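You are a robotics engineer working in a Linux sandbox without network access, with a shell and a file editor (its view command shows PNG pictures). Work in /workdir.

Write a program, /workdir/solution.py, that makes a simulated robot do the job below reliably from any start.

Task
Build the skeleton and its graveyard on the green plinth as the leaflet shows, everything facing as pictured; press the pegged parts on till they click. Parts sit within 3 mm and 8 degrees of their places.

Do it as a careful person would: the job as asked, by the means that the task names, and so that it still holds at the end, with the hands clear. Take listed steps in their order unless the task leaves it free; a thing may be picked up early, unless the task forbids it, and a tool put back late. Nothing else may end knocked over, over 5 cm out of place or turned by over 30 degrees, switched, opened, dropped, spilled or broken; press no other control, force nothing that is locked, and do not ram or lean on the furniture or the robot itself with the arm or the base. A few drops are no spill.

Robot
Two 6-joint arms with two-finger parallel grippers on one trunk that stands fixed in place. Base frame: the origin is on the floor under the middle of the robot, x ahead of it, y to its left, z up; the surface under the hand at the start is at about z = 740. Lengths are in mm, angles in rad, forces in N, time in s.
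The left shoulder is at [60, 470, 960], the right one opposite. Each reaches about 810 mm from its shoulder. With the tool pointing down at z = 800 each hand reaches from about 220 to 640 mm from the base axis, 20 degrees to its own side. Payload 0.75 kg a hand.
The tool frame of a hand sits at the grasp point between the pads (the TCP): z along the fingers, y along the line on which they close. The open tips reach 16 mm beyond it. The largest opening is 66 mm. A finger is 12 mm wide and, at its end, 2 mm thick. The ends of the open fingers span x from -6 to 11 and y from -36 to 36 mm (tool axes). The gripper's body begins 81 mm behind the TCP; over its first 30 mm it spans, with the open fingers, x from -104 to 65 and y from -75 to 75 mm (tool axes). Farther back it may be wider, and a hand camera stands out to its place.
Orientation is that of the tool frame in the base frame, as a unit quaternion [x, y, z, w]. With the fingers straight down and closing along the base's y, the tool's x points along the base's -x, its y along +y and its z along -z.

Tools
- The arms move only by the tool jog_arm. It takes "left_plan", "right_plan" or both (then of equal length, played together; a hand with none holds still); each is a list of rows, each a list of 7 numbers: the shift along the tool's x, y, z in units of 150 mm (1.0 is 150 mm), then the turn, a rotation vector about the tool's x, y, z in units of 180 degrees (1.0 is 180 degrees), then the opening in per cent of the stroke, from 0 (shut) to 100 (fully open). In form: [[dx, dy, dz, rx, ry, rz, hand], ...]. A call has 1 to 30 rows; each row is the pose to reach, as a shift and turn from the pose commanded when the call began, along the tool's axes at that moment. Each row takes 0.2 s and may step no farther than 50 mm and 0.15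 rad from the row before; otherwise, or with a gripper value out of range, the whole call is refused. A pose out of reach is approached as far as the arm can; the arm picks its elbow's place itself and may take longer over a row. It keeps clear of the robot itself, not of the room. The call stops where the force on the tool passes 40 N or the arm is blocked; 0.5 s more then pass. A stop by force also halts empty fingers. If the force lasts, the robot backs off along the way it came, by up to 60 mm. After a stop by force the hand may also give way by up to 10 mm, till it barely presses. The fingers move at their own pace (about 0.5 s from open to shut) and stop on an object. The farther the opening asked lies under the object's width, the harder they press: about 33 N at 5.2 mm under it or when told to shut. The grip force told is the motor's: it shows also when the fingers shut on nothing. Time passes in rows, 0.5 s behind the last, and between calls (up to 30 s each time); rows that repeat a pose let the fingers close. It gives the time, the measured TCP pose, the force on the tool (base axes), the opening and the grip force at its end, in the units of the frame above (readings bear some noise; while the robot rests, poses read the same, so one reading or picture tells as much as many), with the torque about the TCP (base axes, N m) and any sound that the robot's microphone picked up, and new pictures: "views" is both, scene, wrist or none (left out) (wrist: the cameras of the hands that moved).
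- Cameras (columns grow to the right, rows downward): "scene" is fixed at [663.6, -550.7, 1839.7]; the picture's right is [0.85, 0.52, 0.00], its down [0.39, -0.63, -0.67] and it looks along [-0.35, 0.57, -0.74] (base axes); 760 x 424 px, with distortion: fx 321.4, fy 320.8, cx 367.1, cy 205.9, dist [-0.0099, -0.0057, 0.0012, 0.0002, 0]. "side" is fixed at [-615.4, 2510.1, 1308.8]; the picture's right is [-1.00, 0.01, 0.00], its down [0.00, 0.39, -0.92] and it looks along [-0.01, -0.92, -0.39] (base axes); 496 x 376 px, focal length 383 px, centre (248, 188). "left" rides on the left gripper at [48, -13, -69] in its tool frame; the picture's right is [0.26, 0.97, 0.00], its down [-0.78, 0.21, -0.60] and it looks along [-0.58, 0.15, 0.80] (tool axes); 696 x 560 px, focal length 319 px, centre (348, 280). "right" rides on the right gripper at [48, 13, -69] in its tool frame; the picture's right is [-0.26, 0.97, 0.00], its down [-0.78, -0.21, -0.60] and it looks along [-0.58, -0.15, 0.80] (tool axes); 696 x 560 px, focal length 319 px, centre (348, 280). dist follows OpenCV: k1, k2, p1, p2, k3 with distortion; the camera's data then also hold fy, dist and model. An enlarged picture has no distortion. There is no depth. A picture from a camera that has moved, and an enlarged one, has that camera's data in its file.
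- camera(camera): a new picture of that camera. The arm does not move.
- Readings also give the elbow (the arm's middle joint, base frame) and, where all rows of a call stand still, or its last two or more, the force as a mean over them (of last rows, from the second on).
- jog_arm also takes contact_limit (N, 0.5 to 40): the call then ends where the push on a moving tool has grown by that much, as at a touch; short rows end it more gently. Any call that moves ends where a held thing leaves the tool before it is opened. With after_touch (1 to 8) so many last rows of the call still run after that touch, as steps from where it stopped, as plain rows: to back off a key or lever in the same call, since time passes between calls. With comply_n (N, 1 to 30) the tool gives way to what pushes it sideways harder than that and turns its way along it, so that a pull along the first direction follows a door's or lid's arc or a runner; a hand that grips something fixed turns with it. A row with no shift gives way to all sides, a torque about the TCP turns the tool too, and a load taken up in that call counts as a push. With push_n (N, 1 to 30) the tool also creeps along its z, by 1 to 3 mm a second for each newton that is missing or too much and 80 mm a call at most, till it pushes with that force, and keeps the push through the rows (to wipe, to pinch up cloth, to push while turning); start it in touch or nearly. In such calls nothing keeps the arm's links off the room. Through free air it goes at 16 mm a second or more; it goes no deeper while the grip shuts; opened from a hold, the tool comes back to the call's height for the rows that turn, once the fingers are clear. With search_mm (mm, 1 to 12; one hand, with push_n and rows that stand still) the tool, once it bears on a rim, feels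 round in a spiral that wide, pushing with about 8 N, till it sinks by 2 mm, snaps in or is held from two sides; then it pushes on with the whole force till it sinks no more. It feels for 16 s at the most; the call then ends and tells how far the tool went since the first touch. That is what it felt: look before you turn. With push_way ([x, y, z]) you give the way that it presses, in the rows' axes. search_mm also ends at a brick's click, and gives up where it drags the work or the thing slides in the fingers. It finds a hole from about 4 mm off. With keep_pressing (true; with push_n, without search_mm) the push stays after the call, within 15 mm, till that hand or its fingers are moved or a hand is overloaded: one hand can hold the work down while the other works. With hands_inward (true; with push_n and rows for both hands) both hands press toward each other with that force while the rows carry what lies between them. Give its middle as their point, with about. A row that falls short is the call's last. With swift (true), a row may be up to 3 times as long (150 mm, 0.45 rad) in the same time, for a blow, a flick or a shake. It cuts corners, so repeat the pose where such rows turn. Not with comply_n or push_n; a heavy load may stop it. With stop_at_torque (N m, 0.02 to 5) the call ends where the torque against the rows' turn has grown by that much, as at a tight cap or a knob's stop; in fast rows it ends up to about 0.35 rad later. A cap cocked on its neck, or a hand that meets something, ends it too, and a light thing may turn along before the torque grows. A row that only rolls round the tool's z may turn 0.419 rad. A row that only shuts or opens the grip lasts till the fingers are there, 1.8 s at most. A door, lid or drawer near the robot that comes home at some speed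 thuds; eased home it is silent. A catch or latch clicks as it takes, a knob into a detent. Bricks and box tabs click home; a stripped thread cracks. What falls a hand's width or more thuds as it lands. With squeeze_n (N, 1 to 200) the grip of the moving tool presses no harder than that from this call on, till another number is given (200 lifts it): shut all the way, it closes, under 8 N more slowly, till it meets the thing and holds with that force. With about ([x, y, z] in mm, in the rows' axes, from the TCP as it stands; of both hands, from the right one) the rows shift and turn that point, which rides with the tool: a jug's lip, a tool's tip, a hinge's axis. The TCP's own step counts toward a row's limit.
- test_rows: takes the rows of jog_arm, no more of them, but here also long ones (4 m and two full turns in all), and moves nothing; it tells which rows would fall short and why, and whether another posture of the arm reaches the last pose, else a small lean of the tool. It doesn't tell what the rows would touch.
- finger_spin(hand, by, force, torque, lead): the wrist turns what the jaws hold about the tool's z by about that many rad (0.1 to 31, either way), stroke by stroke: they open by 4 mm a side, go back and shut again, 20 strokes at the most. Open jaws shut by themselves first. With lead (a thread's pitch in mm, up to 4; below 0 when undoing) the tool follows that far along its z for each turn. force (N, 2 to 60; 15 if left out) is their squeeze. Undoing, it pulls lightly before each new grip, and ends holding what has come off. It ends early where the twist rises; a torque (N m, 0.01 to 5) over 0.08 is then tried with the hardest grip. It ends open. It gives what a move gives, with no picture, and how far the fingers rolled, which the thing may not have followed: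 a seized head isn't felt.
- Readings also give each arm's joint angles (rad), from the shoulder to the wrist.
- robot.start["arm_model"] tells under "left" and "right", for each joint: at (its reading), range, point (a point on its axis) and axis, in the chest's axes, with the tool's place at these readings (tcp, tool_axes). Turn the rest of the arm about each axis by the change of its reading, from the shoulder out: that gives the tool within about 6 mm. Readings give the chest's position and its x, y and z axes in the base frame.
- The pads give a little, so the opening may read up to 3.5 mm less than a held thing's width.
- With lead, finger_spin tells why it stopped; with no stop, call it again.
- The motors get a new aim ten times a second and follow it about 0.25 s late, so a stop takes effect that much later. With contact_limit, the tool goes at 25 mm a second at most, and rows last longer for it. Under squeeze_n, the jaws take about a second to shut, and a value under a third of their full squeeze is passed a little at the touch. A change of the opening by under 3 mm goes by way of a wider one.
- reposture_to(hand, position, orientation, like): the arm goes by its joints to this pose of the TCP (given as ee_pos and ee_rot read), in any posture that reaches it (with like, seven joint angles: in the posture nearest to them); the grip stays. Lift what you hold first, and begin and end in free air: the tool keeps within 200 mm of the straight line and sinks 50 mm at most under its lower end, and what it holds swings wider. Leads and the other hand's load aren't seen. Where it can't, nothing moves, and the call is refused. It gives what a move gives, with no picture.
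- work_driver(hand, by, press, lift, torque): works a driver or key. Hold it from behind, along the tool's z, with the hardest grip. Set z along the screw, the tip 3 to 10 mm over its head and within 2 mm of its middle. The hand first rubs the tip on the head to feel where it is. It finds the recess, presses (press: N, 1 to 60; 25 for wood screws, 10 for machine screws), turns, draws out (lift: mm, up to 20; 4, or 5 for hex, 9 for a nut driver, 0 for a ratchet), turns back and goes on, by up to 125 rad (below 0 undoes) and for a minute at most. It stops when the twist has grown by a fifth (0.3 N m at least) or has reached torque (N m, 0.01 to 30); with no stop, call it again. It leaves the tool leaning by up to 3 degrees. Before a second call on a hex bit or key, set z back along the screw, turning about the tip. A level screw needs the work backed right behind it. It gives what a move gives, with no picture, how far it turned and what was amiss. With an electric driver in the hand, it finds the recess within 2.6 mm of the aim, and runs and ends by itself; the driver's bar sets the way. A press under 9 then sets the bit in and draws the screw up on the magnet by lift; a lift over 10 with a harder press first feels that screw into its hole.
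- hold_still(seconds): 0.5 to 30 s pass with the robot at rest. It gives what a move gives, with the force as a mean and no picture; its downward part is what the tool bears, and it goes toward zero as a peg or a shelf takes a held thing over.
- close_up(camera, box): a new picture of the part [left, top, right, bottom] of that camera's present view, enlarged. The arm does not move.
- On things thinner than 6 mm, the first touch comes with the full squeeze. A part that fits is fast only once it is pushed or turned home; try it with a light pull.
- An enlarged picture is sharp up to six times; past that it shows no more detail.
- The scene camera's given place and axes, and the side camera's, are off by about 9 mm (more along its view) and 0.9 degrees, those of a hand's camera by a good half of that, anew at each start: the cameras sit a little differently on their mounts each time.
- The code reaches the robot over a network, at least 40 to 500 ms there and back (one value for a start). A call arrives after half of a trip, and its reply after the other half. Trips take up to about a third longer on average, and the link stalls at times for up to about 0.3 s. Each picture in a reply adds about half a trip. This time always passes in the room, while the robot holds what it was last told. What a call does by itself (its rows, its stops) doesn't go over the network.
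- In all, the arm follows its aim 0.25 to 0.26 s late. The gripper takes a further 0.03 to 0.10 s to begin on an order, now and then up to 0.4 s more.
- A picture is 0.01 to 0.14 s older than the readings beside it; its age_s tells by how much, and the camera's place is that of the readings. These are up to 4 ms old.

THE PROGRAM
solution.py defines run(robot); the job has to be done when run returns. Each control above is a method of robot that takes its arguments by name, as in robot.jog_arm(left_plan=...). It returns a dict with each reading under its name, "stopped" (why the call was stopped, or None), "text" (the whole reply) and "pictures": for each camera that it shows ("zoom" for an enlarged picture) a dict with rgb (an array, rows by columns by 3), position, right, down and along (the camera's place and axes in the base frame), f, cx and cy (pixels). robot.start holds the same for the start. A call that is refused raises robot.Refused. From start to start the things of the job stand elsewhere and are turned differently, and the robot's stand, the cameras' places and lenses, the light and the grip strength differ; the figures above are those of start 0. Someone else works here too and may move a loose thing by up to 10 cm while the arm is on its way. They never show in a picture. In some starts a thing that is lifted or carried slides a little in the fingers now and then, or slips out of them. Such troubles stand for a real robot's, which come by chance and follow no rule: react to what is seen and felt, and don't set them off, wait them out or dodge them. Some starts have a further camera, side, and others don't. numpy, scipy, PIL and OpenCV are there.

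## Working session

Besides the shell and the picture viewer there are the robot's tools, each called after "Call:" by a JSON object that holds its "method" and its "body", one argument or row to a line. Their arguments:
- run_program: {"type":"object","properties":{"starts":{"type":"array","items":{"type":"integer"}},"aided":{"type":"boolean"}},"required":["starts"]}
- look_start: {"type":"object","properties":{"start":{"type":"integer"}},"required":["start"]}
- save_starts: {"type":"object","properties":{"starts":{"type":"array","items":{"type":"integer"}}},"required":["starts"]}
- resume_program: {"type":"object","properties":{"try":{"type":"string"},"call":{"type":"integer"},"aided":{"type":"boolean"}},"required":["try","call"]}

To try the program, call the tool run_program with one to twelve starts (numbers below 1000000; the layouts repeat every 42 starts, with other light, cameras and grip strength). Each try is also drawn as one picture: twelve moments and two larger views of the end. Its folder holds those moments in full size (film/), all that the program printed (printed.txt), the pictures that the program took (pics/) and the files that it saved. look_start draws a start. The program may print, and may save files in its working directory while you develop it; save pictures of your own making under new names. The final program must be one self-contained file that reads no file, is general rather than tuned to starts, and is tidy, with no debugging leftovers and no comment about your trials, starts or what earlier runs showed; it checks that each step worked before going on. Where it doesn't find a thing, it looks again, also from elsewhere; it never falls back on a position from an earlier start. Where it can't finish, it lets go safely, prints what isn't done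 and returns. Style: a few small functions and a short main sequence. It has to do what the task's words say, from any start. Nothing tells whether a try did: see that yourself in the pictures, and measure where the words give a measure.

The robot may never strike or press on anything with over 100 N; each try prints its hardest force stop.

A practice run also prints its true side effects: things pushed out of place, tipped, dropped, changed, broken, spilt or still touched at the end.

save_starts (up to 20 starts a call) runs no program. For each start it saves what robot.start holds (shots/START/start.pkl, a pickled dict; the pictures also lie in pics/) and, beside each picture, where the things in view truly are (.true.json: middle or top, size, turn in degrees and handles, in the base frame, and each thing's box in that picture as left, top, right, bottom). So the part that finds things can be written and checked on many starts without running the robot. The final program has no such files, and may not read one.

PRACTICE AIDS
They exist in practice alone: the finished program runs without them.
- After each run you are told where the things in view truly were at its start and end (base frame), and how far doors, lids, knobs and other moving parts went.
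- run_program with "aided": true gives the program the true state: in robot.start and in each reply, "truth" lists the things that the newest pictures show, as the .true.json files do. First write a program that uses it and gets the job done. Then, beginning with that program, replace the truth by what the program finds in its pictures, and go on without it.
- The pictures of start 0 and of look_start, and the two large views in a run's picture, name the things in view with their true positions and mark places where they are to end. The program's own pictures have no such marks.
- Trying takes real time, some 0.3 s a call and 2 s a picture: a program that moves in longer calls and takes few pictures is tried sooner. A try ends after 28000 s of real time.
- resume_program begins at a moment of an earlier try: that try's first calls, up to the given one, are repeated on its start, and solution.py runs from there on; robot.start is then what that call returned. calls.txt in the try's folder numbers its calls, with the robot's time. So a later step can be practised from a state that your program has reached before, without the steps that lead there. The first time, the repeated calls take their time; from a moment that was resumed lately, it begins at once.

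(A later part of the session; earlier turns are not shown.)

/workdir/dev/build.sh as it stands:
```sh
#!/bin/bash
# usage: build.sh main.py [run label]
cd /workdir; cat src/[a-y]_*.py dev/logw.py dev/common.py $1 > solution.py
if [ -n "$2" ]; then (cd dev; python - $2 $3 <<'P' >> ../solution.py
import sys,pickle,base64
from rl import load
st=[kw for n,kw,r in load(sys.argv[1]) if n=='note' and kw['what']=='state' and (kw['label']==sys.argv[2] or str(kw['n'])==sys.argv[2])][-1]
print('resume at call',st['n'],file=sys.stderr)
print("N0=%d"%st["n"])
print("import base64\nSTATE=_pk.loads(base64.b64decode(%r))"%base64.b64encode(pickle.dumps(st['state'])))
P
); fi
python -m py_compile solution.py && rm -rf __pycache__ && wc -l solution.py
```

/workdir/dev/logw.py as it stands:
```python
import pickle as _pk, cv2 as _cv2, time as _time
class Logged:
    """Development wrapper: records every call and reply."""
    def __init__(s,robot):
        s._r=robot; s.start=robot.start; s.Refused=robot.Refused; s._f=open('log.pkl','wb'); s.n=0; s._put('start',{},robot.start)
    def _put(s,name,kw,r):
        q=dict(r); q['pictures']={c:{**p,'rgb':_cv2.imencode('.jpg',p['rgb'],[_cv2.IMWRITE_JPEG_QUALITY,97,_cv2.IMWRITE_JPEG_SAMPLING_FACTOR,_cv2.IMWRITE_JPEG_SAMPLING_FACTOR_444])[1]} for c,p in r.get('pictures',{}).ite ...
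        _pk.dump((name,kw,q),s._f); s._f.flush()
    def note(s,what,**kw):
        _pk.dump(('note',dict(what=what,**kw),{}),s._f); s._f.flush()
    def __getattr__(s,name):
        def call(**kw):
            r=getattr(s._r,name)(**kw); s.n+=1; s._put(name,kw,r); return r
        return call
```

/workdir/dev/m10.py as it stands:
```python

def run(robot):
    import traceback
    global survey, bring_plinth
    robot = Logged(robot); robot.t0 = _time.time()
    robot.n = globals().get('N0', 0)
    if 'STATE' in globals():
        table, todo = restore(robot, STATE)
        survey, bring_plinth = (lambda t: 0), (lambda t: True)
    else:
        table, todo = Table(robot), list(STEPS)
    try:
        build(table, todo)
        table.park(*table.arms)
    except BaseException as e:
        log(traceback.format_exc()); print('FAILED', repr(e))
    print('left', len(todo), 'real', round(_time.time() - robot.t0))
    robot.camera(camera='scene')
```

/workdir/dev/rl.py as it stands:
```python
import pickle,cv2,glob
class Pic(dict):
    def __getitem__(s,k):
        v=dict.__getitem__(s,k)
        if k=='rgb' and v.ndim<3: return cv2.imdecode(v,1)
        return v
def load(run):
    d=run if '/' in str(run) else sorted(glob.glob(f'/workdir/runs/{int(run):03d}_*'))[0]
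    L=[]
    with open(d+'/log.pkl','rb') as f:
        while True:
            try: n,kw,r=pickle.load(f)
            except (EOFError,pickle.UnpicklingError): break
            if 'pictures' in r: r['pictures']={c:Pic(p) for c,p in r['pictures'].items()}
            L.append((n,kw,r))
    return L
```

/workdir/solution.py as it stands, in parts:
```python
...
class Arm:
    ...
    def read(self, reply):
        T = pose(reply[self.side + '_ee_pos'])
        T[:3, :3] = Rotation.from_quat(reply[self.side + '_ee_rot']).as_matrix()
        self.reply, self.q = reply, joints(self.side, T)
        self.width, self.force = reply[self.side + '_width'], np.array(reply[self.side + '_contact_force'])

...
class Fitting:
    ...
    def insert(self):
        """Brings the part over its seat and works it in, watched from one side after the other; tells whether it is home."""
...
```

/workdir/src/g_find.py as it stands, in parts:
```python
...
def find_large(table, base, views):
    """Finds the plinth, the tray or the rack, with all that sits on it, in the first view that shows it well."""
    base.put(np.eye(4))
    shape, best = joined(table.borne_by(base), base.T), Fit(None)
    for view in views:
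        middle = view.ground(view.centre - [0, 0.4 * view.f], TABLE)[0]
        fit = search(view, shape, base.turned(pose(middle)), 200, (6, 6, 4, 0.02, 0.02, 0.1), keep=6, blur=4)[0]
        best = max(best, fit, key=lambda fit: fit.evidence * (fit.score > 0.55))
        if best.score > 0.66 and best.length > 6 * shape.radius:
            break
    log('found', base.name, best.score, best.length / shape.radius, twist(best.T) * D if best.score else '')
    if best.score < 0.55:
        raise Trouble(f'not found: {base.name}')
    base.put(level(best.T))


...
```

Call:
{"method": "run_program", "body": {
  "starts": [0,1,2,3,4,6],
  "aided": true
}}

```text
start 0: the program ran to its end; ended at 274 s after 108 calls; force stops 0; side effects: none; picture: runs/031_start0/film.png
truly, at the start (base frame, mm): graveyard plinth middle [421.0, -101.0, 771.0], turned -135.0 degrees; gravestone middle [486.0, -260.0, 776.0], turned -90.0 degrees; grave cross middle [486.0, -336.0, 779.0], turned -90.0 degrees; picket fence middle [431.0, -260.0, 766.0], turned -90.0 degrees; picket fence middle [431.0, -336.0, 766.0], turned -90.0 degrees; toy candle middle [388.0, -298.0, 770.0], turned -90.0 degrees; leg bone middle [464.0, 169.0, 767.0], turned 180.0 degrees; arm bone middle [465.0, 93.0, 768.0], turned 180.0 degrees; leg bone middle [464.0, 131.0, 767.0], turned 180.0 degrees; arm bone middle [465.0, 55.0, 768.0], turned 180.0 degrees; grinning pumpkin middle [220.0, -148.0, 755.0], turned 99.0 degrees; raven middle [233.0, -206.0, 757.0], turned 78.0 degrees; pelvis middle [472.0, 232.0, 753.0], turned 179.0 degrees; backbone middle [335.0, 226.0, 758.0], turned -136.0 degrees; ribcage middle [212.0, 63.0, 765.0], turned -77.0 degrees; grinning skull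 middle [354.0, 86.0, 773.0], turned -74.0 degrees
truly, at the end (base frame, mm): graveyard plinth middle [421.0, -101.0, 771.0], turned -135.0 degrees; gravestone middle [486.0, -260.0, 776.0], turned -90.0 degrees; grave cross middle [486.0, -336.0, 779.0], turned -90.0 degrees; picket fence middle [431.0, -260.0, 766.0], turned -90.0 degrees; picket fence middle [431.0, -336.0, 766.0], turned -90.0 degrees; toy candle middle [388.0, -298.0, 770.0], turned -90.0 degrees; leg bone middle [464.0, 169.0, 767.0], turned 180.0 degrees; arm bone middle [465.0, 93.0, 768.0], turned 180.0 degrees; leg bone middle [464.0, 131.0, 767.0], turned 180.0 degrees; arm bone middle [465.0, 55.0, 768.0], turned 180.0 degrees; grinning pumpkin middle [220.0, -148.0, 755.0], turned 99.0 degrees; pelvis middle [472.0, 232.0, 753.0], turned 179.0 degrees; backbone middle [335.0, 226.0, 758.0], turned -136.0 degrees; ribcage middle [212.0, 63.0, 765.0], turned -77.0 degrees; grinning skull middle [354.0, 86.0, 773.0], turned -74.0 degrees; top hat middle [214.0, -291.0, 753.0], turned 161.0 degrees
FAILED Trouble('not found: tray')
left 16 real 249

start 1: the program ran to its end; ended at 240 s after 106 calls; force stops 0; side effects: none; picture: runs/031_start1/film.png
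truly, at the start (base frame, mm): graveyard plinth middle [381.0, 11.0, 771.0], turned -88.0 degrees; gravestone middle [486.0, -160.0, 776.0], turned -90.0 degrees; grave cross middle [486.0, -236.0, 779.0], turned -90.0 degrees; picket fence middle [431.0, -160.0, 766.0], turned -90.0 degrees; picket fence middle [431.0, -236.0, 766.0], turned -90.0 degrees; toy candle middle [388.0, -198.0, 770.0], turned -90.0 degrees; leg bone middle [464.0, 269.0, 767.0], turned 180.0 degrees; arm bone middle [465.0, 193.0, 768.0], turned 180.0 degrees; leg bone middle [464.0, 231.0, 767.0], turned 180.0 degrees; arm bone middle [465.0, 155.0, 768.0], turned 180.0 degrees; grinning pumpkin middle [254.0, -100.0, 755.0], turned 39.0 degrees; raven middle [341.0, 145.0, 757.0], turned -92.0 degrees; pelvis middle [499.0, 23.0, 753.0], turned 60.0 degrees; backbone middle [535.0, 311.0, 758.0], turned -128.0 degrees; ribcage middle [351.0, 309.0, 765.0], turned -139.0 degrees; grinning skull middle [313.0, 220.0, 773.0], turned 42.0 degrees
truly, at the end (base frame, mm): graveyard plinth middle [381.0, 11.0, 771.0], turned -88.0 degrees; gravestone middle [486.0, -160.0, 776.0], turned -90.0 degrees; grave cross middle [486.0, -236.0, 779.0], turned -90.0 degrees; picket fence middle [431.0, -160.0, 766.0], turned -90.0 degrees; picket fence middle [431.0, -236.0, 766.0], turned -90.0 degrees; toy candle middle [388.0, -198.0, 770.0], turned -90.0 degrees; leg bone middle [464.0, 269.0, 767.0], turned 180.0 degrees; arm bone middle [465.0, 193.0, 768.0], turned 180.0 degrees; leg bone middle [464.0, 231.0, 767.0], turned 180.0 degrees; arm bone middle [465.0, 155.0, 768.0], turned 180.0 degrees; grinning pumpkin middle [254.0, -100.0, 755.0], turned 39.0 degrees; raven middle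 [341.0, 145.0, 757.0], turned -92.0 degrees; pelvis middle [499.0, 23.0, 753.0], turned 60.0 degrees; backbone middle [535.0, 311.0, 758.0], turned -128.0 degrees; ribcage middle [351.0, 309.0, 765.0], turned -139.0 degrees; grinning skull middle [313.0, 220.0, 773.0], turned 42.0 degrees
FAILED Trouble('not found: tray')
left 16 real 235

start 2: the program ran to its end; ended at 213 s after 104 calls; force stops 0; side effects: none; picture: runs/031_start2/film.png
truly, at the start (base frame, mm): graveyard plinth middle [427.0, -137.0, 771.0], turned -17.0 degrees; gravestone middle [486.0, -310.0, 776.0], turned -90.0 degrees; grave cross middle [486.0, -386.0, 779.0], turned -90.0 degrees; picket fence middle [431.0, -310.0, 766.0], turned -90.0 degrees; picket fence middle [431.0, -386.0, 766.0], turned -90.0 degrees; toy candle middle [388.0, -348.0, 770.0], turned -90.0 degrees; leg bone middle [464.0, 119.0, 767.0], turned 180.0 degrees; arm bone middle [465.0, 43.0, 768.0], turned 180.0 degrees; leg bone middle [464.0, 81.0, 767.0], turned 180.0 degrees; arm bone middle [465.0, 5.0, 768.0], turned 180.0 degrees; grinning pumpkin middle [241.0, -274.0, 755.0], turned -2.0 degrees; raven middle [259.0, -83.0, 757.0], turned -163.0 degrees; pelvis middle [379.0, 163.0, 753.0], turned -72.0 degrees; backbone middle [329.0, 102.0, 758.0], turned 114.0 degrees; ribcage middle [257.0, 68.0, 765.0], turned -90.0 degrees; grinning skull middle [251.0, -195.0, 773.0], turned 134.0 degrees
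truly, at the end (base frame, mm): graveyard plinth middle [427.0, -137.0, 771.0], turned -17.0 degrees; gravestone middle [486.0, -310.0, 776.0], turned -90.0 degrees; grave cross middle [486.0, -386.0, 779.0], turned -90.0 degrees; picket fence middle [431.0, -310.0, 766.0], turned -90.0 degrees; picket fence middle [431.0, -386.0, 766.0], turned -90.0 degrees; toy candle middle [388.0, -348.0, 770.0], turned -90.0 degrees; leg bone middle [464.0, 119.0, 767.0], turned 180.0 degrees; arm bone middle [465.0, 43.0, 768.0], turned 180.0 degrees; leg bone middle [464.0, 81.0, 767.0], turned 180.0 degrees; arm bone middle [465.0, 5.0, 768.0], turned 180.0 degrees; grinning pumpkin middle [241.0, -274.0, 755.0], turned -2.0 degrees; raven middle [259.0, -83.0, 757.0], turned -163.0 degrees; pelvis middle [379.0, 163.0, 753.0], turned -72.0 degrees; backbone middle [329.0, 102.0, 758.0], turned 114.0 degrees; ribcage middle [257.0, 68.0, 765.0], turned -90.0 degrees; grinning skull middle [251.0, -195.0, 773.0], turned 134.0 degrees
FAILED Trouble('not found: tray')
left 16 real 214

start 3: the program ran to its end; ended at 245 s after 110 calls; force stops 0; side effects: none; picture: runs/031_start3/film.png
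truly, at the start (base frame, mm): graveyard plinth middle [407.0, -29.0, 771.0], turned -94.0 degrees; gravestone middle [486.0, -210.0, 776.0], turned -90.0 degrees; grave cross middle [486.0, -286.0, 779.0], turned -90.0 degrees; picket fence middle [431.0, -210.0, 766.0], turned -90.0 degrees; picket fence middle [431.0, -286.0, 766.0], turned -90.0 degrees; toy candle middle [388.0, -248.0, 770.0], turned -90.0 degrees; leg bone middle [464.0, 219.0, 767.0], turned 180.0 degrees; arm bone middle [465.0, 143.0, 768.0], turned 180.0 degrees; leg bone middle [464.0, 181.0, 767.0], turned 180.0 degrees; arm bone middle [465.0, 105.0, 768.0], turned 180.0 degrees; grinning pumpkin middle [533.0, -120.0, 755.0], turned 156.0 degrees; raven middle [291.0, -95.0, 757.0], turned -146.0 degrees; pelvis middle [261.0, 50.0, 753.0], turned -37.0 degrees; backbone middle [266.0, 161.0, 758.0], turned -122.0 degrees; ribcage middle [360.0, 181.0, 765.0], turned 5.0 degrees; grinning skull middle [533.0, 40.0, 773.0], turned 139.0 degrees
truly, at the end (base frame, mm): graveyard plinth middle [407.0, -29.0, 771.0], turned -94.0 degrees; gravestone middle [486.0, -210.0, 776.0], turned -90.0 degrees; grave cross middle [486.0, -286.0, 779.0], turned -90.0 degrees; picket fence middle [431.0, -210.0, 766.0], turned -90.0 degrees; picket fence middle [431.0, -286.0, 766.0], turned -90.0 degrees; toy candle middle [388.0, -248.0, 770.0], turned -90.0 degrees; leg bone middle [464.0, 219.0, 767.0], turned 180.0 degrees; arm bone middle [465.0, 143.0, 768.0], turned 180.0 degrees; leg bone middle [464.0, 181.0, 767.0], turned 180.0 degrees; arm bone middle [465.0, 105.0, 768.0], turned 180.0 degrees; grinning pumpkin middle [533.0, -120.0, 755.0], turned 156.0 degrees; raven middle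 [291.0, -95.0, 757.0], turned -146.0 degrees; pelvis middle [261.0, 50.0, 753.0], turned -37.0 degrees; backbone middle [266.0, 161.0, 758.0], turned -122.0 degrees; ribcage middle [360.0, 181.0, 765.0], turned 5.0 degrees; grinning skull middle [533.0, 40.0, 773.0], turned 139.0 degrees
FAILED Trouble('not found: tray')
left 16 real 236

start 4: the program ran to its end; ended at 223 s after 107 calls; force stops 0; side effects: none; picture: runs/031_start4/film.png
truly, at the start (base frame, mm): graveyard plinth middle [487.0, -53.0, 771.0], turned -76.0 degrees; gravestone middle [536.0, -210.0, 776.0], turned -90.0 degrees; grave cross middle [536.0, -286.0, 779.0], turned -90.0 degrees; picket fence middle [481.0, -210.0, 766.0], turned -90.0 degrees; picket fence middle [481.0, -286.0, 766.0], turned -90.0 degrees; toy candle middle [438.0, -248.0, 770.0], turned -90.0 degrees; leg bone middle [514.0, 219.0, 767.0], turned 180.0 degrees; arm bone middle [515.0, 143.0, 768.0], turned 180.0 degrees; leg bone middle [514.0, 181.0, 767.0], turned 180.0 degrees; arm bone middle [515.0, 105.0, 768.0], turned 180.0 degrees; grinning pumpkin middle [599.0, -352.0, 755.0], turned -78.0 degrees; raven middle [351.0, -11.0, 757.0], turned -162.0 degrees; pelvis middle [328.0, -77.0, 753.0], turned 101.0 degrees; backbone middle [475.0, 255.0, 758.0], turned -4.0 degrees; ribcage middle [390.0, 265.0, 765.0], turned -101.0 degrees; grinning skull middle [422.0, 119.0, 773.0], turned 88.0 degrees
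truly, at the end (base frame, mm): graveyard plinth middle [487.0, -53.0, 771.0], turned -76.0 degrees; gravestone middle [536.0, -210.0, 776.0], turned -90.0 degrees; grave cross middle [536.0, -286.0, 779.0], turned -90.0 degrees; picket fence middle [481.0, -210.0, 766.0], turned -90.0 degrees; picket fence middle [481.0, -286.0, 766.0], turned -90.0 degrees; toy candle middle [438.0, -248.0, 770.0], turned -90.0 degrees; leg bone middle [514.0, 219.0, 767.0], turned 180.0 degrees; arm bone middle [515.0, 143.0, 768.0], turned 180.0 degrees; leg bone middle [514.0, 181.0, 767.0], turned 180.0 degrees; arm bone middle [515.0, 105.0, 768.0], turned 180.0 degrees; grinning pumpkin middle [599.0, -352.0, 755.0], turned -78.0 degrees; raven middle [351.0, -11.0, 757.0], turned -162.0 degrees; pelvis middle [328.0, -77.0, 753.0], turned 101.0 degrees; backbone middle [475.0, 255.0, 758.0], turned -4.0 degrees; ribcage middle [390.0, 265.0, 765.0], turned -101.0 degrees; grinning skull middle [422.0, 119.0, 773.0], turned 88.0 degrees
FAILED Trouble('not found: tray')
left 16 real 223

start 6: the program ran to its end; ended at 238 s after 107 calls; force stops 0; side effects: none; picture: runs/031_start6/film.png
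truly, at the start (base frame, mm): graveyard plinth middle [451.0, -143.0, 771.0], turned -90.0 degrees; gravestone middle [536.0, -310.0, 776.0], turned -90.0 degrees; grave cross middle [536.0, -386.0, 779.0], turned -90.0 degrees; picket fence middle [481.0, -310.0, 766.0], turned -90.0 degrees; picket fence middle [481.0, -386.0, 766.0], turned -90.0 degrees; toy candle middle [438.0, -348.0, 770.0], turned -90.0 degrees; leg bone middle [514.0, 119.0, 767.0], turned 180.0 degrees; arm bone middle [515.0, 43.0, 768.0], turned 180.0 degrees; leg bone middle [514.0, 81.0, 767.0], turned 180.0 degrees; arm bone middle [515.0, 5.0, 768.0], turned 180.0 degrees; grinning pumpkin middle [295.0, -235.0, 755.0], turned 32.0 degrees; raven middle [589.0, -453.0, 757.0], turned -5.0 degrees; pelvis middle [347.0, -152.0, 753.0], turned 89.0 degrees; backbone middle [553.0, -107.0, 758.0], turned -12.0 degrees; ribcage middle [295.0, 158.0, 765.0], turned 156.0 degrees; grinning skull middle [432.0, 39.0, 773.0], turned 28.0 degrees
truly, at the end (base frame, mm): graveyard plinth middle [451.0, -143.0, 771.0], turned -90.0 degrees; gravestone middle [536.0, -310.0, 776.0], turned -90.0 degrees; grave cross middle [536.0, -386.0, 779.0], turned -90.0 degrees; picket fence middle [481.0, -310.0, 766.0], turned -90.0 degrees; picket fence middle [481.0, -386.0, 766.0], turned -90.0 degrees; toy candle middle [438.0, -348.0, 770.0], turned -90.0 degrees; leg bone middle [514.0, 119.0, 767.0], turned 180.0 degrees; arm bone middle [515.0, 43.0, 768.0], turned 180.0 degrees; leg bone middle [514.0, 81.0, 767.0], turned 180.0 degrees; arm bone middle [515.0, 5.0, 768.0], turned 180.0 degrees; grinning pumpkin middle [295.0, -235.0, 755.0], turned 32.0 degrees; raven middle [589.0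, -453.0, 757.0], turned -5.0 degrees; pelvis middle [347.0, -152.0, 753.0], turned 89.0 degrees; backbone middle [553.0, -107.0, 758.0], turned -12.0 degrees; ribcage middle [295.0, 158.0, 765.0], turned 156.0 degrees; grinning skull middle [432.0, 39.0, 773.0], turned 28.0 degrees
FAILED Trouble('not found: tray')
left 16 real 224
```

```bash
cd /workdir; for s in 0 1 2; do tail -22 runs/031_start$s/out.txt | cut -c1-170 | grep -v '^  '; done
```

```text
gauge left 0.79 True 1.72 [ 412.1  -98.5  739.9   -0.1   -0.  -134.8]
gauge left 0.83 True 3.71 [ 415.1 -101.3  740.1   -0.1    0.  -135.3]
gauge left 0.85 True 3.91 [ 416.8 -103.2  739.6   -0.1   -0.  -135.6]
gauge left 0.81 True 2.53 [ 417.7 -103.   740.5    0.     0.  -135.4]
gauge left 0.79 True 3.59 [ 417.  -104.1  741.    -0.2   -0.1 -135.5]
gauge left 0.8 True 1.81 [ 416.4 -102.9  740.1   -0.     0.  -135.4]
gauge left 0.83 True 7.45 [ 416.9 -102.5  739.2    0.3   -0.1 -135.4]
found tray 0.0 0.0 
Traceback (most recent call last):
<run_path>.Trouble: not found: tray

gauge left 0.79 True 0.54 [379.   12.8 740.   -0.    0.  -88.1]
gauge left 0.81 True 0.73 [379.8  12.2 740.    0.   -0.  -88.1]
gauge left 0.79 True 0.26 [379.9  12.2 739.9   0.    0.  -88.2]
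gauge left 0.78 True 5.32 [380.2  11.4 740.7  -0.1  -0.  -88.1]
gauge left 0.86 True 4.75 [380.   11.1 740.2   0.1   0.2 -88.1]
gauge left 0.82 True 1.02 [380.2  10.9 740.4  -0.    0.  -88.1]
gauge left 0.83 True 0.75 [380.2  10.9 739.8   0.1   0.1 -88.2]
found tray 0.0 0.0 
Traceback (most recent call last):
<run_path>.Trouble: not found: tray

gauge left 0.81 True 1.15 [ 431.4 -140.   740.     0.    -0.   -17.2]
gauge left 0.85 True 1.24 [ 430.4 -139.   740.    -0.    -0.   -17. ]
gauge left 0.85 True 5.37 [ 430.4 -138.9  740.2    0.1   -0.   -16.9]
gauge left 0.88 True 9.75 [ 429.6 -138.7  738.9    0.1    0.1  -16.9]
gauge left 0.83 True 8.84 [ 431.4 -139.5  740.7    0.2   -0.1  -16.9]
gauge left 0.86 True 4.22 [ 431.2 -138.9  739.8    0.1    0.1  -17.1]
gauge left 0.88 True 6.26 [ 430.7 -139.5  739.3    0.2   -0.   -17. ]
found tray 0.0 0.0 
Traceback (most recent call last):
<run_path>.Trouble: not found: tray
```

```bash
cd /workdir; sed -i 's/key=lambda fit: fit.evidence \* (fit.score > 0.55))/key=lambda fit: (fit.score > 0.55, fit.evidence))/' src/g_find.py
cat > dev/again.py <<'P'
"""Runs solution.py against the replies of a logged run, as far as the calls keep their order."""
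import sys,os,time
sys.path.insert(0,'/workdir/dev')
from rl import load
Lg=[e for e in load(sys.argv[1]) if e[0]!='note']
class End(BaseException): pass
class Fake:
    Refused=type('Refused',(Exception,),{})
    def __init__(s): s.start=Lg[0][2]; s.k=1
    def __getattr__(s,name):
        def call(**kw):
            if s.k>=len(Lg) or Lg[s.k][0]!=name: raise End(f'diverged at {s.k} of {len(Lg)}: {name} vs {Lg[s.k][0] if s.k<len(Lg) else None}')
            s.k+=1; return Lg[s.k-1][2]
        return call
os.makedirs('/tmp/again',exist_ok=True); os.chdir('/tmp/again')
G={'__name__':'sol'}; exec(compile(open('/workdir/solution.py').read(),'/workdir/solution.py','exec'),G)
try: G['run'](Fake())
except End as e: print(e)
P
dev/build.sh dev/m10.py; for s in 0 4; do python dev/again.py /workdir/runs/031_start$s; grep -v '^gauge' /tmp/again/out.txt | grep -v '^  ' | cut -c1-200 | head -12; done
```

```text
1675 solution.py
FAILED Trouble('something held the arm back')
left 16 real 27
mount left 0.93 [-4.7  1.1 -4.7  0.  -0.   0. ]
mount right 0.93 [-1.4 -1.1  4.5  0.   0.  -0. ]
found tray 0.71 17.09 [ 430.4 -300.6  737.3    0.3   -0.2   -0.5]
found rack 0.81 10.98 [494.  109.5 741.2   0.2  -0.2  -0.5]
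HELD BACK [ 0.6 -0.4  0.4  0.1  0.2  1.4] left joints allow a turn about the tool's z of: [4.712, -1.222]
Traceback (most recent call last):
sol.Trouble: something held the arm back

FAILED Trouble('something held the arm back')
left 16 real 40
mount left 0.97 [-12.7   2.2   8.6   0.   -0.    0. ]
mount right 0.9 [ 4.8  6.5 -3.3 -0.  -0.   0. ]
found tray 0.71 24.4 [ 484.5 -253.6  737.9   -0.2    0.    -0.7]
found rack 0.83 11.57 [548.9 155.8 739.1   0.3  -0.4  -0.5]
HELD BACK [ 0.6 -0.4  0.4  0.1  0.2  1.4] left joints allow a turn about the tool's z of: [4.712, -1.222]
Traceback (most recent call last):
sol.Trouble: something held the arm back
```

Call:
{"method": "run_program", "body": {
  "starts": [0,1,3],
  "aided": true
}}

```text
start 0: the program ran to its end; ended at 488 s after 248 calls; force stops 0; side effects: none; picture: runs/032_start0/film.png
truly, at the start (base frame, mm): graveyard plinth middle [421.0, -101.0, 771.0], turned -135.0 degrees; gravestone middle [486.0, -260.0, 776.0], turned -90.0 degrees; grave cross middle [486.0, -336.0, 779.0], turned -90.0 degrees; picket fence middle [431.0, -260.0, 766.0], turned -90.0 degrees; picket fence middle [431.0, -336.0, 766.0], turned -90.0 degrees; toy candle middle [388.0, -298.0, 770.0], turned -90.0 degrees; leg bone middle [464.0, 169.0, 767.0], turned 180.0 degrees; arm bone middle [465.0, 93.0, 768.0], turned 180.0 degrees; leg bone middle [464.0, 131.0, 767.0], turned 180.0 degrees; arm bone middle [465.0, 55.0, 768.0], turned 180.0 degrees; grinning pumpkin middle [220.0, -148.0, 755.0], turned 99.0 degrees; raven middle [233.0, -206.0, 757.0], turned 78.0 degrees; pelvis middle [472.0, 232.0, 753.0], turned 179.0 degrees; backbone middle [335.0, 226.0, 758.0], turned -136.0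 degrees; ribcage middle [212.0, 63.0, 765.0], turned -77.0 degrees; grinning skull middle [354.0, 86.0, 773.0], turned -74.0 degrees
truly, at the end (base frame, mm): graveyard plinth middle [421.0, -101.0, 771.0], turned -135.0 degrees; gravestone middle [486.0, -260.0, 776.0], turned -90.0 degrees; grave cross middle [486.0, -336.0, 779.0], turned -90.0 degrees; picket fence middle [431.0, -260.0, 766.0], turned -90.0 degrees; picket fence middle [431.0, -336.0, 766.0], turned -90.0 degrees; toy candle middle [388.0, -298.0, 770.0], turned -90.0 degrees; leg bone middle [464.0, 169.0, 767.0], turned 180.0 degrees; arm bone middle [465.0, 93.0, 768.0], turned 180.0 degrees; leg bone middle [464.0, 131.0, 767.0], turned 180.0 degrees; arm bone middle [465.0, 55.0, 768.0], turned 180.0 degrees; grinning pumpkin middle [220.0, -148.0, 755.0], turned 99.0 degrees; raven middle [233.0, -206.0, 757.0], turned 78.0 degrees; pelvis middle [472.0, 232.0, 753.0], turned 179.0 degrees; backbone middle [335.0, 226.0, 758.0], turned -136.0 degrees; ribcage middle [212.0, 63.0, 765.0], turned -77.0 degrees; grinning skull middle [354.0, 86.0, 773.0], turned -74.0 degrees
FAILED Trouble('not found: hat')
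left 16 real 421

start 1: the program ran to its end; ended at 1073 s after 710 calls; force stops 0; side effects: sk cross is still touched; picture: runs/032_start1/film.png
truly, at the start (base frame, mm): graveyard plinth middle [381.0, 11.0, 771.0], turned -88.0 degrees; gravestone middle [486.0, -160.0, 776.0], turned -90.0 degrees; grave cross middle [486.0, -236.0, 779.0], turned -90.0 degrees; picket fence middle [431.0, -160.0, 766.0], turned -90.0 degrees; picket fence middle [431.0, -236.0, 766.0], turned -90.0 degrees; toy candle middle [388.0, -198.0, 770.0], turned -90.0 degrees; leg bone middle [464.0, 269.0, 767.0], turned 180.0 degrees; arm bone middle [465.0, 193.0, 768.0], turned 180.0 degrees; leg bone middle [464.0, 231.0, 767.0], turned 180.0 degrees; arm bone middle [465.0, 155.0, 768.0], turned 180.0 degrees; grinning pumpkin middle [254.0, -100.0, 755.0], turned 39.0 degrees; raven middle [341.0, 145.0, 757.0], turned -92.0 degrees; pelvis middle [499.0, 23.0, 753.0], turned 60.0 degrees; backbone middle [535.0, 311.0, 758.0], turned -128.0 degrees; ribcage middle [351.0, 309.0, 765.0], turned -139.0 degrees; grinning skull middle [313.0, 220.0, 773.0], turned 42.0 degrees
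truly, at the end (base frame, mm): graveyard plinth middle [307.0, -27.0, 771.0], turned -88.0 degrees; gravestone middle [486.0, -160.0, 776.0], turned -90.0 degrees; grave cross middle [352.0, -92.0, 806.0], turned -88.0 degrees; picket fence middle [253.0, 37.0, 767.0], turned 91.0 degrees; picket fence middle [257.0, -95.0, 767.0], turned -88.0 degrees; toy candle middle [388.0, -198.0, 770.0], turned -90.0 degrees; leg bone middle [464.0, 269.0, 767.0], turned 180.0 degrees; arm bone middle [465.0, 193.0, 768.0], turned 180.0 degrees; leg bone middle [464.0, 231.0, 767.0], turned 180.0 degrees; arm bone middle [465.0, 155.0, 768.0], turned 180.0 degrees; grinning pumpkin middle [282.0, -178.0, 755.0], turned 0.0 degrees; pelvis middle [499.0, 23.0, 753.0], turned 60.0 degrees; backbone middle [535.0, 311.0, 758.0], turned -128.0 degrees; ribcage middle [351.0, 309.0, 765.0], turned -139.0 degrees; grinning skull middle [313.0, 220.0, 773.0], turned 42.0 degrees; top hat middle [502.0, -51.0, 753.0], turned -149.0 degrees
FAILED Trouble('the arm could not get there')
left 14 real 953

start 3: the program ran to its end; ended at 341 s after 258 calls; force stops 0; side effects: none; picture: runs/032_start3/film.png
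truly, at the start (base frame, mm): graveyard plinth middle [407.0, -29.0, 771.0], turned -94.0 degrees; gravestone middle [486.0, -210.0, 776.0], turned -90.0 degrees; grave cross middle [486.0, -286.0, 779.0], turned -90.0 degrees; picket fence middle [431.0, -210.0, 766.0], turned -90.0 degrees; picket fence middle [431.0, -286.0, 766.0], turned -90.0 degrees; toy candle middle [388.0, -248.0, 770.0], turned -90.0 degrees; leg bone middle [464.0, 219.0, 767.0], turned 180.0 degrees; arm bone middle [465.0, 143.0, 768.0], turned 180.0 degrees; leg bone middle [464.0, 181.0, 767.0], turned 180.0 degrees; arm bone middle [465.0, 105.0, 768.0], turned 180.0 degrees; grinning pumpkin middle [533.0, -120.0, 755.0], turned 156.0 degrees; raven middle [291.0, -95.0, 757.0], turned -146.0 degrees; pelvis middle [261.0, 50.0, 753.0], turned -37.0 degrees; backbone middle [266.0, 161.0, 758.0], turned -122.0 degrees; ribcage middle [360.0, 181.0, 765.0], turned 5.0 degrees; grinning skull middle [533.0, 40.0, 773.0], turned 139.0 degrees
truly, at the end (base frame, mm): graveyard plinth middle [407.0, -29.0, 771.0], turned -94.0 degrees; gravestone middle [486.0, -210.0, 776.0], turned -90.0 degrees; grave cross middle [486.0, -286.0, 779.0], turned -90.0 degrees; picket fence middle [431.0, -210.0, 766.0], turned -90.0 degrees; picket fence middle [431.0, -286.0, 766.0], turned -90.0 degrees; toy candle middle [388.0, -248.0, 770.0], turned -90.0 degrees; leg bone middle [464.0, 219.0, 767.0], turned 180.0 degrees; arm bone middle [465.0, 143.0, 768.0], turned 180.0 degrees; leg bone middle [464.0, 181.0, 767.0], turned 180.0 degrees; arm bone middle [465.0, 105.0, 768.0], turned 180.0 degrees; grinning pumpkin middle [533.0, -120.0, 755.0], turned 156.0 degrees; raven middle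 [291.0, -95.0, 757.0], turned -146.0 degrees; pelvis middle [261.0, 50.0, 753.0], turned -37.0 degrees; backbone middle [266.0, 161.0, 758.0], turned -122.0 degrees; ribcage middle [360.0, 181.0, 765.0], turned 5.0 degrees; grinning skull middle [533.0, 40.0, 773.0], turned 139.0 degrees
FAILED Trouble('not found: hat')
left 16 real 316
```

```bash
cd /workdir; grep -v '^gauge' runs/032_start0/out.txt | cut -c1-150 | head -50; echo; grep -v '^gauge\|  sight ' runs/032_start1/out.txt | cut -c1-170 | head -120
```

```text
mount left 0.93 [-4.7  1.1 -4.7  0.  -0.   0. ]
mount right 0.93 [-1.5 -1.1  4.5  0.   0.  -0. ]
found tray 0.74 14.64 [ 430.6 -301.3  737.3   -0.2   -0.2   -0.4]
found rack 0.82 10.97 [494.1 109.5 741.    0.2  -0.3  -0.5]
  sight [448.6 299.1] pel 0.22/-20 bac 0.29/-2 rib 0.21/-48 sku 0.27/-7
  sight [334.2 230.5] pel 0.33/7 bac 0.54/43 rib 0.17/-71
  sight [395.  300.7] pel 0.25/-13 bac 0.29/-2 rib 0.19/-55 sku 0.27/-9
  sight [347.6 299.7] pel 0.27/-8 bac 0.30/0 rib 0.24/-31 sku 0.30/-1
  sight [191.1 211.8] pel 0.44/7 bac 0.34/1 rib 0.21/-14 sku 0.36/3
  sight [204.4  87.2] pel 0.31/2 bac 0.47/30 rib 0.76/271 sku 0.30/1
found ribcage [210.8  64.  739.    0.3  -0.1 -77.7]
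  sight [ 227.4 -137.4] pum 0.69/81 pel 0.28/-7 bac 0.32/5 sku 0.36/12
found pumpkin [ 216.7 -145.4  740.3    0.    -0.2   97.6]
  sight [347.9  74.9] pel 0.23/-18 sku 0.61/84
found skull [353.5  85.2 742.7  -0.1  -0.3 -74.1]
  sight [474.9 226.8] pel 0.59/74 bac 0.27/-5
found pelvis [472.5 230.  740.4   0.2  -0.2  -1.5]
  sight [422.4 326.3] bac 0.31/1
  sight [465.6 325.9] bac 0.27/-5
  sight [596.6 140.1] bac 0.21/-15
  sight [343.9 272.5] rav 0.26/-6 bac 0.26/-9
  sight [542.8 194. ]
  sight [383.3 273.1] rav 0.31/2 bac 0.25/-9
  sight [423.1 271.5] rav 0.26/-6 bac 0.24/-12
  sight [463.9 271.7] rav 0.23/-10 bac 0.23/-12
  sight [419.8 294.5] bac 0.32/4
  sight [ 454.9 -476. ] bac 0.33/6
  sight [ 413.8 -472.6] bac 0.33/5
  sight [ 416.7 -507.9] bac 0.33/4
  sight [ 328.5 -464.7] bac 0.31/3
  sight [ 363.6 -504.5] bac 0.34/6
  sight [ 372.3 -472.2] bac 0.32/3
  sight [ 226.4 -218.8] bac 0.28/-5
  sight [ 325.  -506.5] bac 0.34/6
  sight [ 215.5 -295.8] bac 0.24/-11
  sight [ 186.7 -391.4] bac 0.13/-28
  sight [ 522.5 -389.9]
  sight [ 385.8 -502.5] bac 0.39/17
  sight [ 342.4 -500.4] bac 0.39/19
  sight [ 456.5 -509. ] bac 0.36/11
  sight [ 590.6 -446.4] bac 0.18/-21
  sight [351.1 326.3] bac 0.26/-6
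found backbone [335.1 226.1 740.1  -0.2   0.   41.8]
  sight [195.5 200.3] rav 0.25/-6
  sight [199.8 241.4]
  sight [371.2 323.1] rav 0.30/-0
  sight [467.8 328.6]
  sight [596.7 140.3]
  sight [542.  194.4]
  sight [343.2 274. ]

mount left 0.96 [-4.3  2.9 -3.6  0.   0.  -0. ]
mount right 0.89 [-0.6 -3.3  2.7 -0.  -0.  -0. ]
found tray 0.72 25.65 [ 435.8 -199.9  736.8    0.1   -0.2   -0.2]
found rack 0.74 12.49 [495.9 211.3 739.6  -0.1  -0.4  -0.3]
found ribcage [350.2 308.3 739.1  -0.2   0.1  40.5]
found raven [338.7 147.1 740.2  -0.3  -0.3 -92.4]
found backbone [532.7 309.5 739.8  -0.1   0.1 -38.4]
found skull [310.4 221.4 743.6  -0.8  -0.   40.6]
found pumpkin [252.1 -98.9 740.2   0.2   0.2 -97.2]
found pelvis [496.8  22.2 740.6   0.4  -0.1  60.2]
found hat [499.9 -49.5 743.6   0.6   0.4   7.1]
  plan pumpkin right cost 0.83 tilt 0 w 33 from [252.1 -98.9] goal [ 278.1 -177.9    0. ]
  locate pumpkin 0.74 5.95 [ -0.4  -0.2  -0.1  -0.7   0.1 135.5]
TROUBLE Trouble('the pumpkin stands otherwise than was thought')
  plan pumpkin right cost 0.84 tilt 0 w 33 from [252.  -98.5] goal [ 278.1 -177.9    0. ]
  locate pumpkin 0.8 5.16 [-0.7 -0.6 -0.3 -0.1 -0.4  0. ]
  sighted pumpkin 0.71 [ 0.   0.   0.1 -0.  -0.   0.1]
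  sighted pumpkin 0.63 [-0.1 -0.  -0.2 -0.1 -0.2  0.3]
  width 32.7 33 [-0.1  0.  -1. ]
  set down [ 1.3  0.7 -0.4  0.3 -0.3  0. ]
  plan plinth left cost 0.0 tilt 0 w 46 from [380.1  11. ] goal [310.  -20.   -1.6]
  locate plinth 0.89 9.72 [ 0.2  0.3  0.4 -0.   0.  -0. ]
  sighted plinth 0.9 [-0.   0.1  0.1  0.   0.   0. ]
  sighted plinth 0.82 [-0.4 -0.2 -0.1 -0.   0.1 -0. ]
  width 45.4 46 [0.5 0.  1.1]
  low way 8 -0.03 1
  set down [ 0.4 -0.2  0.4  0.  -0.2  0. ]
===== FENCE call 168 real 287
  plan fence right cost 0.0 tilt 0 w 6 from [ 430.4 -161.9] goal [257.8  45.6   1.6]
  locate tray 0.71 14.98 [-2.1 -0.8 -0.9 -0.9 -0.2 -0.1]
  sighted fence 0.7 [-0.9  0.1  1.6 -0.3  0.4 -0.1]
  sighted fence 0.72 [ 0.2  0.2  0.6 -0.   0.  -0. ]
  width 5.3 6 [ 0.7  0.  -0.5]
  feel 0.63 0.64 59.11 58.64 [-0.1  0.2 -0.3 -0.5 -0.3  0. ]
  lock right 0.87 645.98 [-1.6 -0.3 -0.  -0.   0.  -0. ]
  watch 0.44 340 [-0.7 -0.7 -0.3] [-0.3 -0.4  0.8 -0.8  1.9  1.7]
  lock left 0.73 1252.91 [ 2.   0.5  0.5  0.1 -0.1  0.2]
  measure [-0.6  0.3 23.5  0.8  0.2  0.1] dH [ 0.1  0.3 -0.1 -0.3 -0.1  0. ] dB [ 0.3 -0.   0. ] [-0.1  0.2  0.2] 0.75 0.75 0.64 0.71 0.71 0.54
    aimed 6 [ 1.4 -0.8 12.4] 0.3
  measure [ 1.2 -0.8 11.7 -0.3 -0.4 -0.2] dH [ 0.1 -0.   0.1  0.1  0.  -0. ] dB [-0.1  0.   0.3] [ 0.1  0.  -0. ] 0.77 0.83 0.67 0.68 0.68 0.57
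    aimed 0 [ 1.2 -0.8 11.7] 0.44
    dip 0 [ 1.9 -1.1 10.2]
    dip 2 [ 1.9 -1.1 10.2]
    dip 3 [ 2.1 -1.3 10.1]
  measure [ 1.9 -1.  10.2 -0.5 -0.6 -0.3] dH [ 0.2  0.1 -0.1 -0.   0.1 -0.1] dB [ 0.   0.2 -0.1] [ 0. -0.  0.] 0.84 0.84 0.65 0.68 0.68 0.58
    aimed 0 [ 1.  -0.3 10.5] 0.37
  measure [ 0.7 -0.5 10.4 -0.4 -0.4 -0.3] dH [ 0.2  0.2  0.2  0.   0.1 -0. ] dB [-0.1 -0.3 -0.1] [ 0.1 -0.   0. ] 0.84 0.84 0.66 0.68 0.68 0.58
    aimed 0 [ 0.7 -0.5 10.4] 0.26
    dip 0 [-0.7  0.1  8.4]
    dip 2 [-0.7  0.2  7.9]
    dip 3 [-0.   0.1  7.3]
  measure [ 0.3 -0.1  7.4 -0.3 -0.3 -0.3] dH [-0.2 -0.2 -0.2  0.1 -0.  -0. ] dB [0.1 0.2 0.4] [ 0.1  0.1 -0. ] 0.87 0.87 0.70 0.67 0.67 0.64
    aimed 5 [ 1.7 -0.8 14.9] 0.38
  measure [ 2.2 -1.  15.2 -0.2 -0.5 -0.4] dH [-0.1  0.   0.1  0.1 -0.   0.1] dB [ 0.5 -0.2 -0.2] [0.1 0.1 0.1] 0.74 0.75 0.65 0.68 0.68 0.56
    aimed 0 [ 2.2 -1.  15.2] 0.17
    dip 0 [ 2.  -1.1 10.7]
    dip 2 [ 2.  -1.1 10.7]
    dip 3 [ 2.  -1.1 10.7]
  measure [ 2.2 -1.1 10.2 -0.4 -0.3 -0.5] dH [ 0.1  0.2  0.2 -0.   0.  -0. ] dB [ 0.  -0.  -0.2] [ 0.1  0.  -0.1] 0.83 0.84 0.66 0.68 0.68 0.59
    aimed 0 [ 0.8 -0.5 11.6] 0.22
  measure [ 1.1 -0.6 11.7 -0.4 -0.1 -0.5] dH [-0.3 -0.1 -0.4 -0.  -0.2  0. ] dB [-0.2 -0.1  0.1] [ 0.1 -0.1 -0. ] 0.85 0.85 0.66 0.68 0.68 0.57
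    aimed 0 [ 1.1 -0.6 11.7] 0.25
    dip 0 [-0.4  0.3  8. ]
    dip 2 [-0.3  0.3  7.8]
    dip 3 [-0.5  0.3  7.5]
  measure [-0.2  0.2  7.4 -0.1  0.1 -0.6] dH [ 0.1  0.   0.1  0.1  0.1 -0.1] dB [0.3 0.1 0.2] [0.2 0.  0. ] 0.86 0.86 0.69 0.66 0.66 0.63
    aimed 1 [ 1.   0.1 11.4] 0.46
  measure [ 2.  -0.8 11.2  0.2  0.1 -1.3] dH [ 0.5 -0.   0.1 -0.1 -0.1  0.1] dB [ 1.1 -0.4 -0.1] [0.5 0.  0.2] 0.85 0.85 0.65 0.67 0.67 0.59
    aimed 2 [ 1.3 -0.3 13.3] 0.4
    dip 0 [ 1.9 -0.5 10.3]
    dip 2 [ 1.3 -0.3 10.3]
    dip 3 [ 0.4 -0.2  9.2]
  measure [ 0.5 -0.2  9.1  0.3  0.7 -1.2] dH [-0.3 -0.1  0.1 -0.   0.  -0.1] dB [-0.1  0.  -0.2] [ 0.1 -0.2 -0.1] 0.84 0.84 0.65 0.67 0.67 0.62
    aimed 2 [ 0.9  0.1 10.4] 0.4
  measure [ 0.4  0.4 10.8  0.4  0.5 -1.2] dH [ 0.1  0.3 -0.2 -0.   0.2  0. ] dB [-0.3 -0.  -0.1] [ 0.  -0.2 -0.1] 0.85 0.85 0.64 0.68 0.68 0.58
    aimed 4 [ 1.2 -0.  13. ] 0.58
    dip 0 [ 0.8 -0.3  9.8]
    dip 2 [ 0.8 -0.3  9.7]
    dip 3 [ 0.7 -0.2  9.6]
  measure [ 0.6 -0.3  9.2  0.4  0.5 -1.1] dH [-0.  -0.3  0.1  0.  -0.2  0.1] dB [-0.2  0.1  0.1] [ 0.  -0.1 -0.1] 0.84 0.85 0.65 0.67 0.67 0.59
  watch 0.72 340 [-0.2 -0.8 -0.5] [-0.1 -0.9  1.8 -1.   1.4  0.8]
  lock left 0.77 1071.98 [ 0.2 -0.8 -0.1 -0.1  0.1 -0.3]
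  measure [ 0.9 -0.4 25.9  0.3 -0.1  0.2] dH [-1.8 -0.7 -1.7  0.4 -0.2  0. ] dB [-0.1  0.   0. ] [ 0.1  0.  -0. ] 0.77 0.77 0.64 0.75 0.75 0.66
    aimed 1 [ 1.4 -0.6 12.5] 0.09
  measure [-0.2  0.4 10.8 -0.   0.1 -0.3] dH [ 1.5  0.9  1.4 -0.3  0.3 -0. ] dB [-0.1 -0.   0. ] [ 0.  0. -0.] 0.76 0.84 0.66 0.67 0.67 0.65
    aimed 4 [ 1.4 -0.4 11. ] 0.53
    dip 0 [-0.4  0.2  7.8]
    dip 2 [ 0.1 -0.1  7.3]
    dip 3 [-2.3  1.4  4. ]
  measure [-0.3  0.   3.7  0.2  0.5 -1.1] dH [ 0.3 -0.1  0.3 -0.   0.1 -0.1] dB [ 1.7 -0.4  0.1] [ 0.5 -0.2  0.5] 0.88 0.88 0.69 0.62 0.62 0.65
    press 2 [-0.6  0.1  1.1  0.2  0.7 -1. ] [0.5 1.7 0.8] 5.3
    press 4 [-0.8  0.7  0.4  0.5  0.6 -1.2] [0.9 2.5 5.9] 5.3
  measure [-0.1 -0.1  0.5  0.5  0.7 -1.6] dH [-0.4 -0.1 -0.3  0.1 -0.2  0.1] dB [ 1.5 -0.7  0.2] [ 0.7 -0.5  0.7] 0.86 0.86 0.68 0.62 0.62 0.65
===== FENCE call 303 real 502
  plan fence right cost 0.0 tilt 0 w 6 from [ 428.  -238.4] goal [257.8 -90.6  -1.5]
  locate tray 0.66 12.41 [-0.1  1.5 -1.3  0.4 -0.  -0.2]
  sighted fence 0.7 [ 0.1  0.2  3.  -0.1 -0.5  0.1]
  sighted fence 0.69 [-0.2  0.3 -0.3 -0.  -0.2 -0. ]
  width 5.3 6 [ 0.2  0.  -0.6]
  feel 0.66 0.66 58.45 58.45 [-0.2 -0.1  0.1 -0.4 -0.1  0. ]
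  lock right 0.87 466.49 [ 1.9 -0.1 -0.4 -0.  -0.1  0.1]
  watch 1.14 270 [-0.7 -0.7 -0.3] [-0.6 -0.4  0.8 -1.   1.6  2. ]
  lock left 0.76 1722.96 [-0.   0.7  0.8  0.   0.1  0. ]
  measure [-0.5 -0.2 22.9  0.2 -0.1 -0. ] dH [-0.1  0.3 -0.5 -0.2  0.  -0.2] dB [-0.1  0.3  0.6] [ 0.6 -0.5 -0.3] 0.79 0.79 0.65 0.68 0.68 0.62
    aimed 3 [-2.4  1.5 13.4] 0.68
  measure [-2.   1.3 12.4  0.2  1.  -0.2] dH [-0.3 -0.3  0.3  0.2 -0.   0.2] dB [-0.  -0.2  0.4] [ 0. -0.  0.] 0.78 0.78 0.66 0.67 0.67 0.64
    aimed 3 [-2.3  1.4 12.8] 0.73
    dip 0 [ 0.5 -0.9  6.7]
  measure [ 0.2 -0.3  6.6 -0.6  0.3  0.1] dH [ 0.2 -0.3  0.2  0.1 -0.1  0. ] dB [ 0.2 -0.8 -0.1] [ 0.2 -0.4  0.2] 0.77 0.78 0.70 0.66 0.66 0.64
    press 2 [ 1.3 -1.   0.1 -0.9 -0.1  0. ] [-0.7 -2.2  2.2] 5.3
  measure [ 0.2 -0.2  0.5 -1.3 -0.5 -0.2] dH [-0.3  0.   0.4 -0.1  0.  -0. ] dB [ 2.2 -2.  -0.2] [ 1.5 -1.3  0.5] 0.77 0.78 0.70 0.65 0.65 0.75
===== CROSS call 356 real 578
  plan cross right cost 0.0 tilt 0 w 8 from [ 483.3 -237.6] goal [349.2 -92.3  -1.5]
  locate tray 0.58 9.17 [-0.4  0.1 -1.4  0.3 -0.1 -0.1]
  sighted cross 0.56 [ 0.5  0.3  0.3  0.3 -0.5  0.2]
  sighted cross 0.53 [ 0.2  0.2  0.   0.1 -0.1 -0.1]
  width 7.2 8 [0.1 0.  0. ]
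  feel 0.52 0.52 27.79 27.85 [-0.2 -0.3 -0.6  0.1 -0.3 -0.2]
  lock right 0.8 1346.61 [ 0.5 -0.3  0.5 -0.2 -0.2 -0.2]
   refused row 27: the arm would meet the robot's body; short by 23.0 mm and 0.0 
```

```bash
cd /workdir; grep -v '^gauge\|  sight ' runs/032_start1/out.txt | cut -c1-200 | sed -n '121,160p' | awk '!s[$0]++'
```

```text
   refused row 27: the arm would meet the robot's body; short by 23.0 mm and 0.0 
   refused row 28: the arm would meet the robot's body; short by 12.0 mm and 0.0 
   refused row 24: joint 6 at its end 
   refused row 28: the arm would meet the robot's body; short by 31.0 mm and 0.0 
  watch 0.65 270 [ 0.9 -0.2 -0.3] [-1.7 -0.6  1.2  1.2  1.2 -1.6]
STOP None [-1.7 -0.6  1.2  1.2  1.2 -1.5] [-0.9 -1.8  2.3] left hand out of reach, approached as far as the arm can: row 1 (row 1: the arm would meet the robot's body; short by 9.0 mm and 0.0 rad) | l
TROUBLE Trouble('the arm could not get there')
  feel 0.53 0.51 29.4 25.78 [-0.1 -0.2 -1.9 -0.1 -0.4 -0.5]
  lock right 0.8 1330.81 [ 0.7 -0.4  0.2 -0.2 -0.2 -0.2]
   refused row 28: the arm would meet the robot's body; short by 30.0 mm and 0.0 
   refused row 28: the arm would meet the robot's body; short by 11.0 mm and 0.0 
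  watch 0.66 270 [ 0.9 -0.2 -0.3] [-1.7 -0.6  1.2  1.2  1.2 -1.6]
STOP None [-1.7 -0.6  1.2  1.2  1.2 -1.5] [-0.7 -0.6  3. ] left hand out of reach, approached as far as the arm can: row 1 (row 1: the arm would meet the robot's body; short by 6.0 mm and 0.0 rad) | l
  feel 0.53 0.51 29.15 26.23 [ 0.1 -0.3 -2.3 -0.2 -0.4 -0.5]
  lock right 0.8 1317.18 [ 0.3 -0.2  0.5 -0.2 -0.2 -0.2]
```

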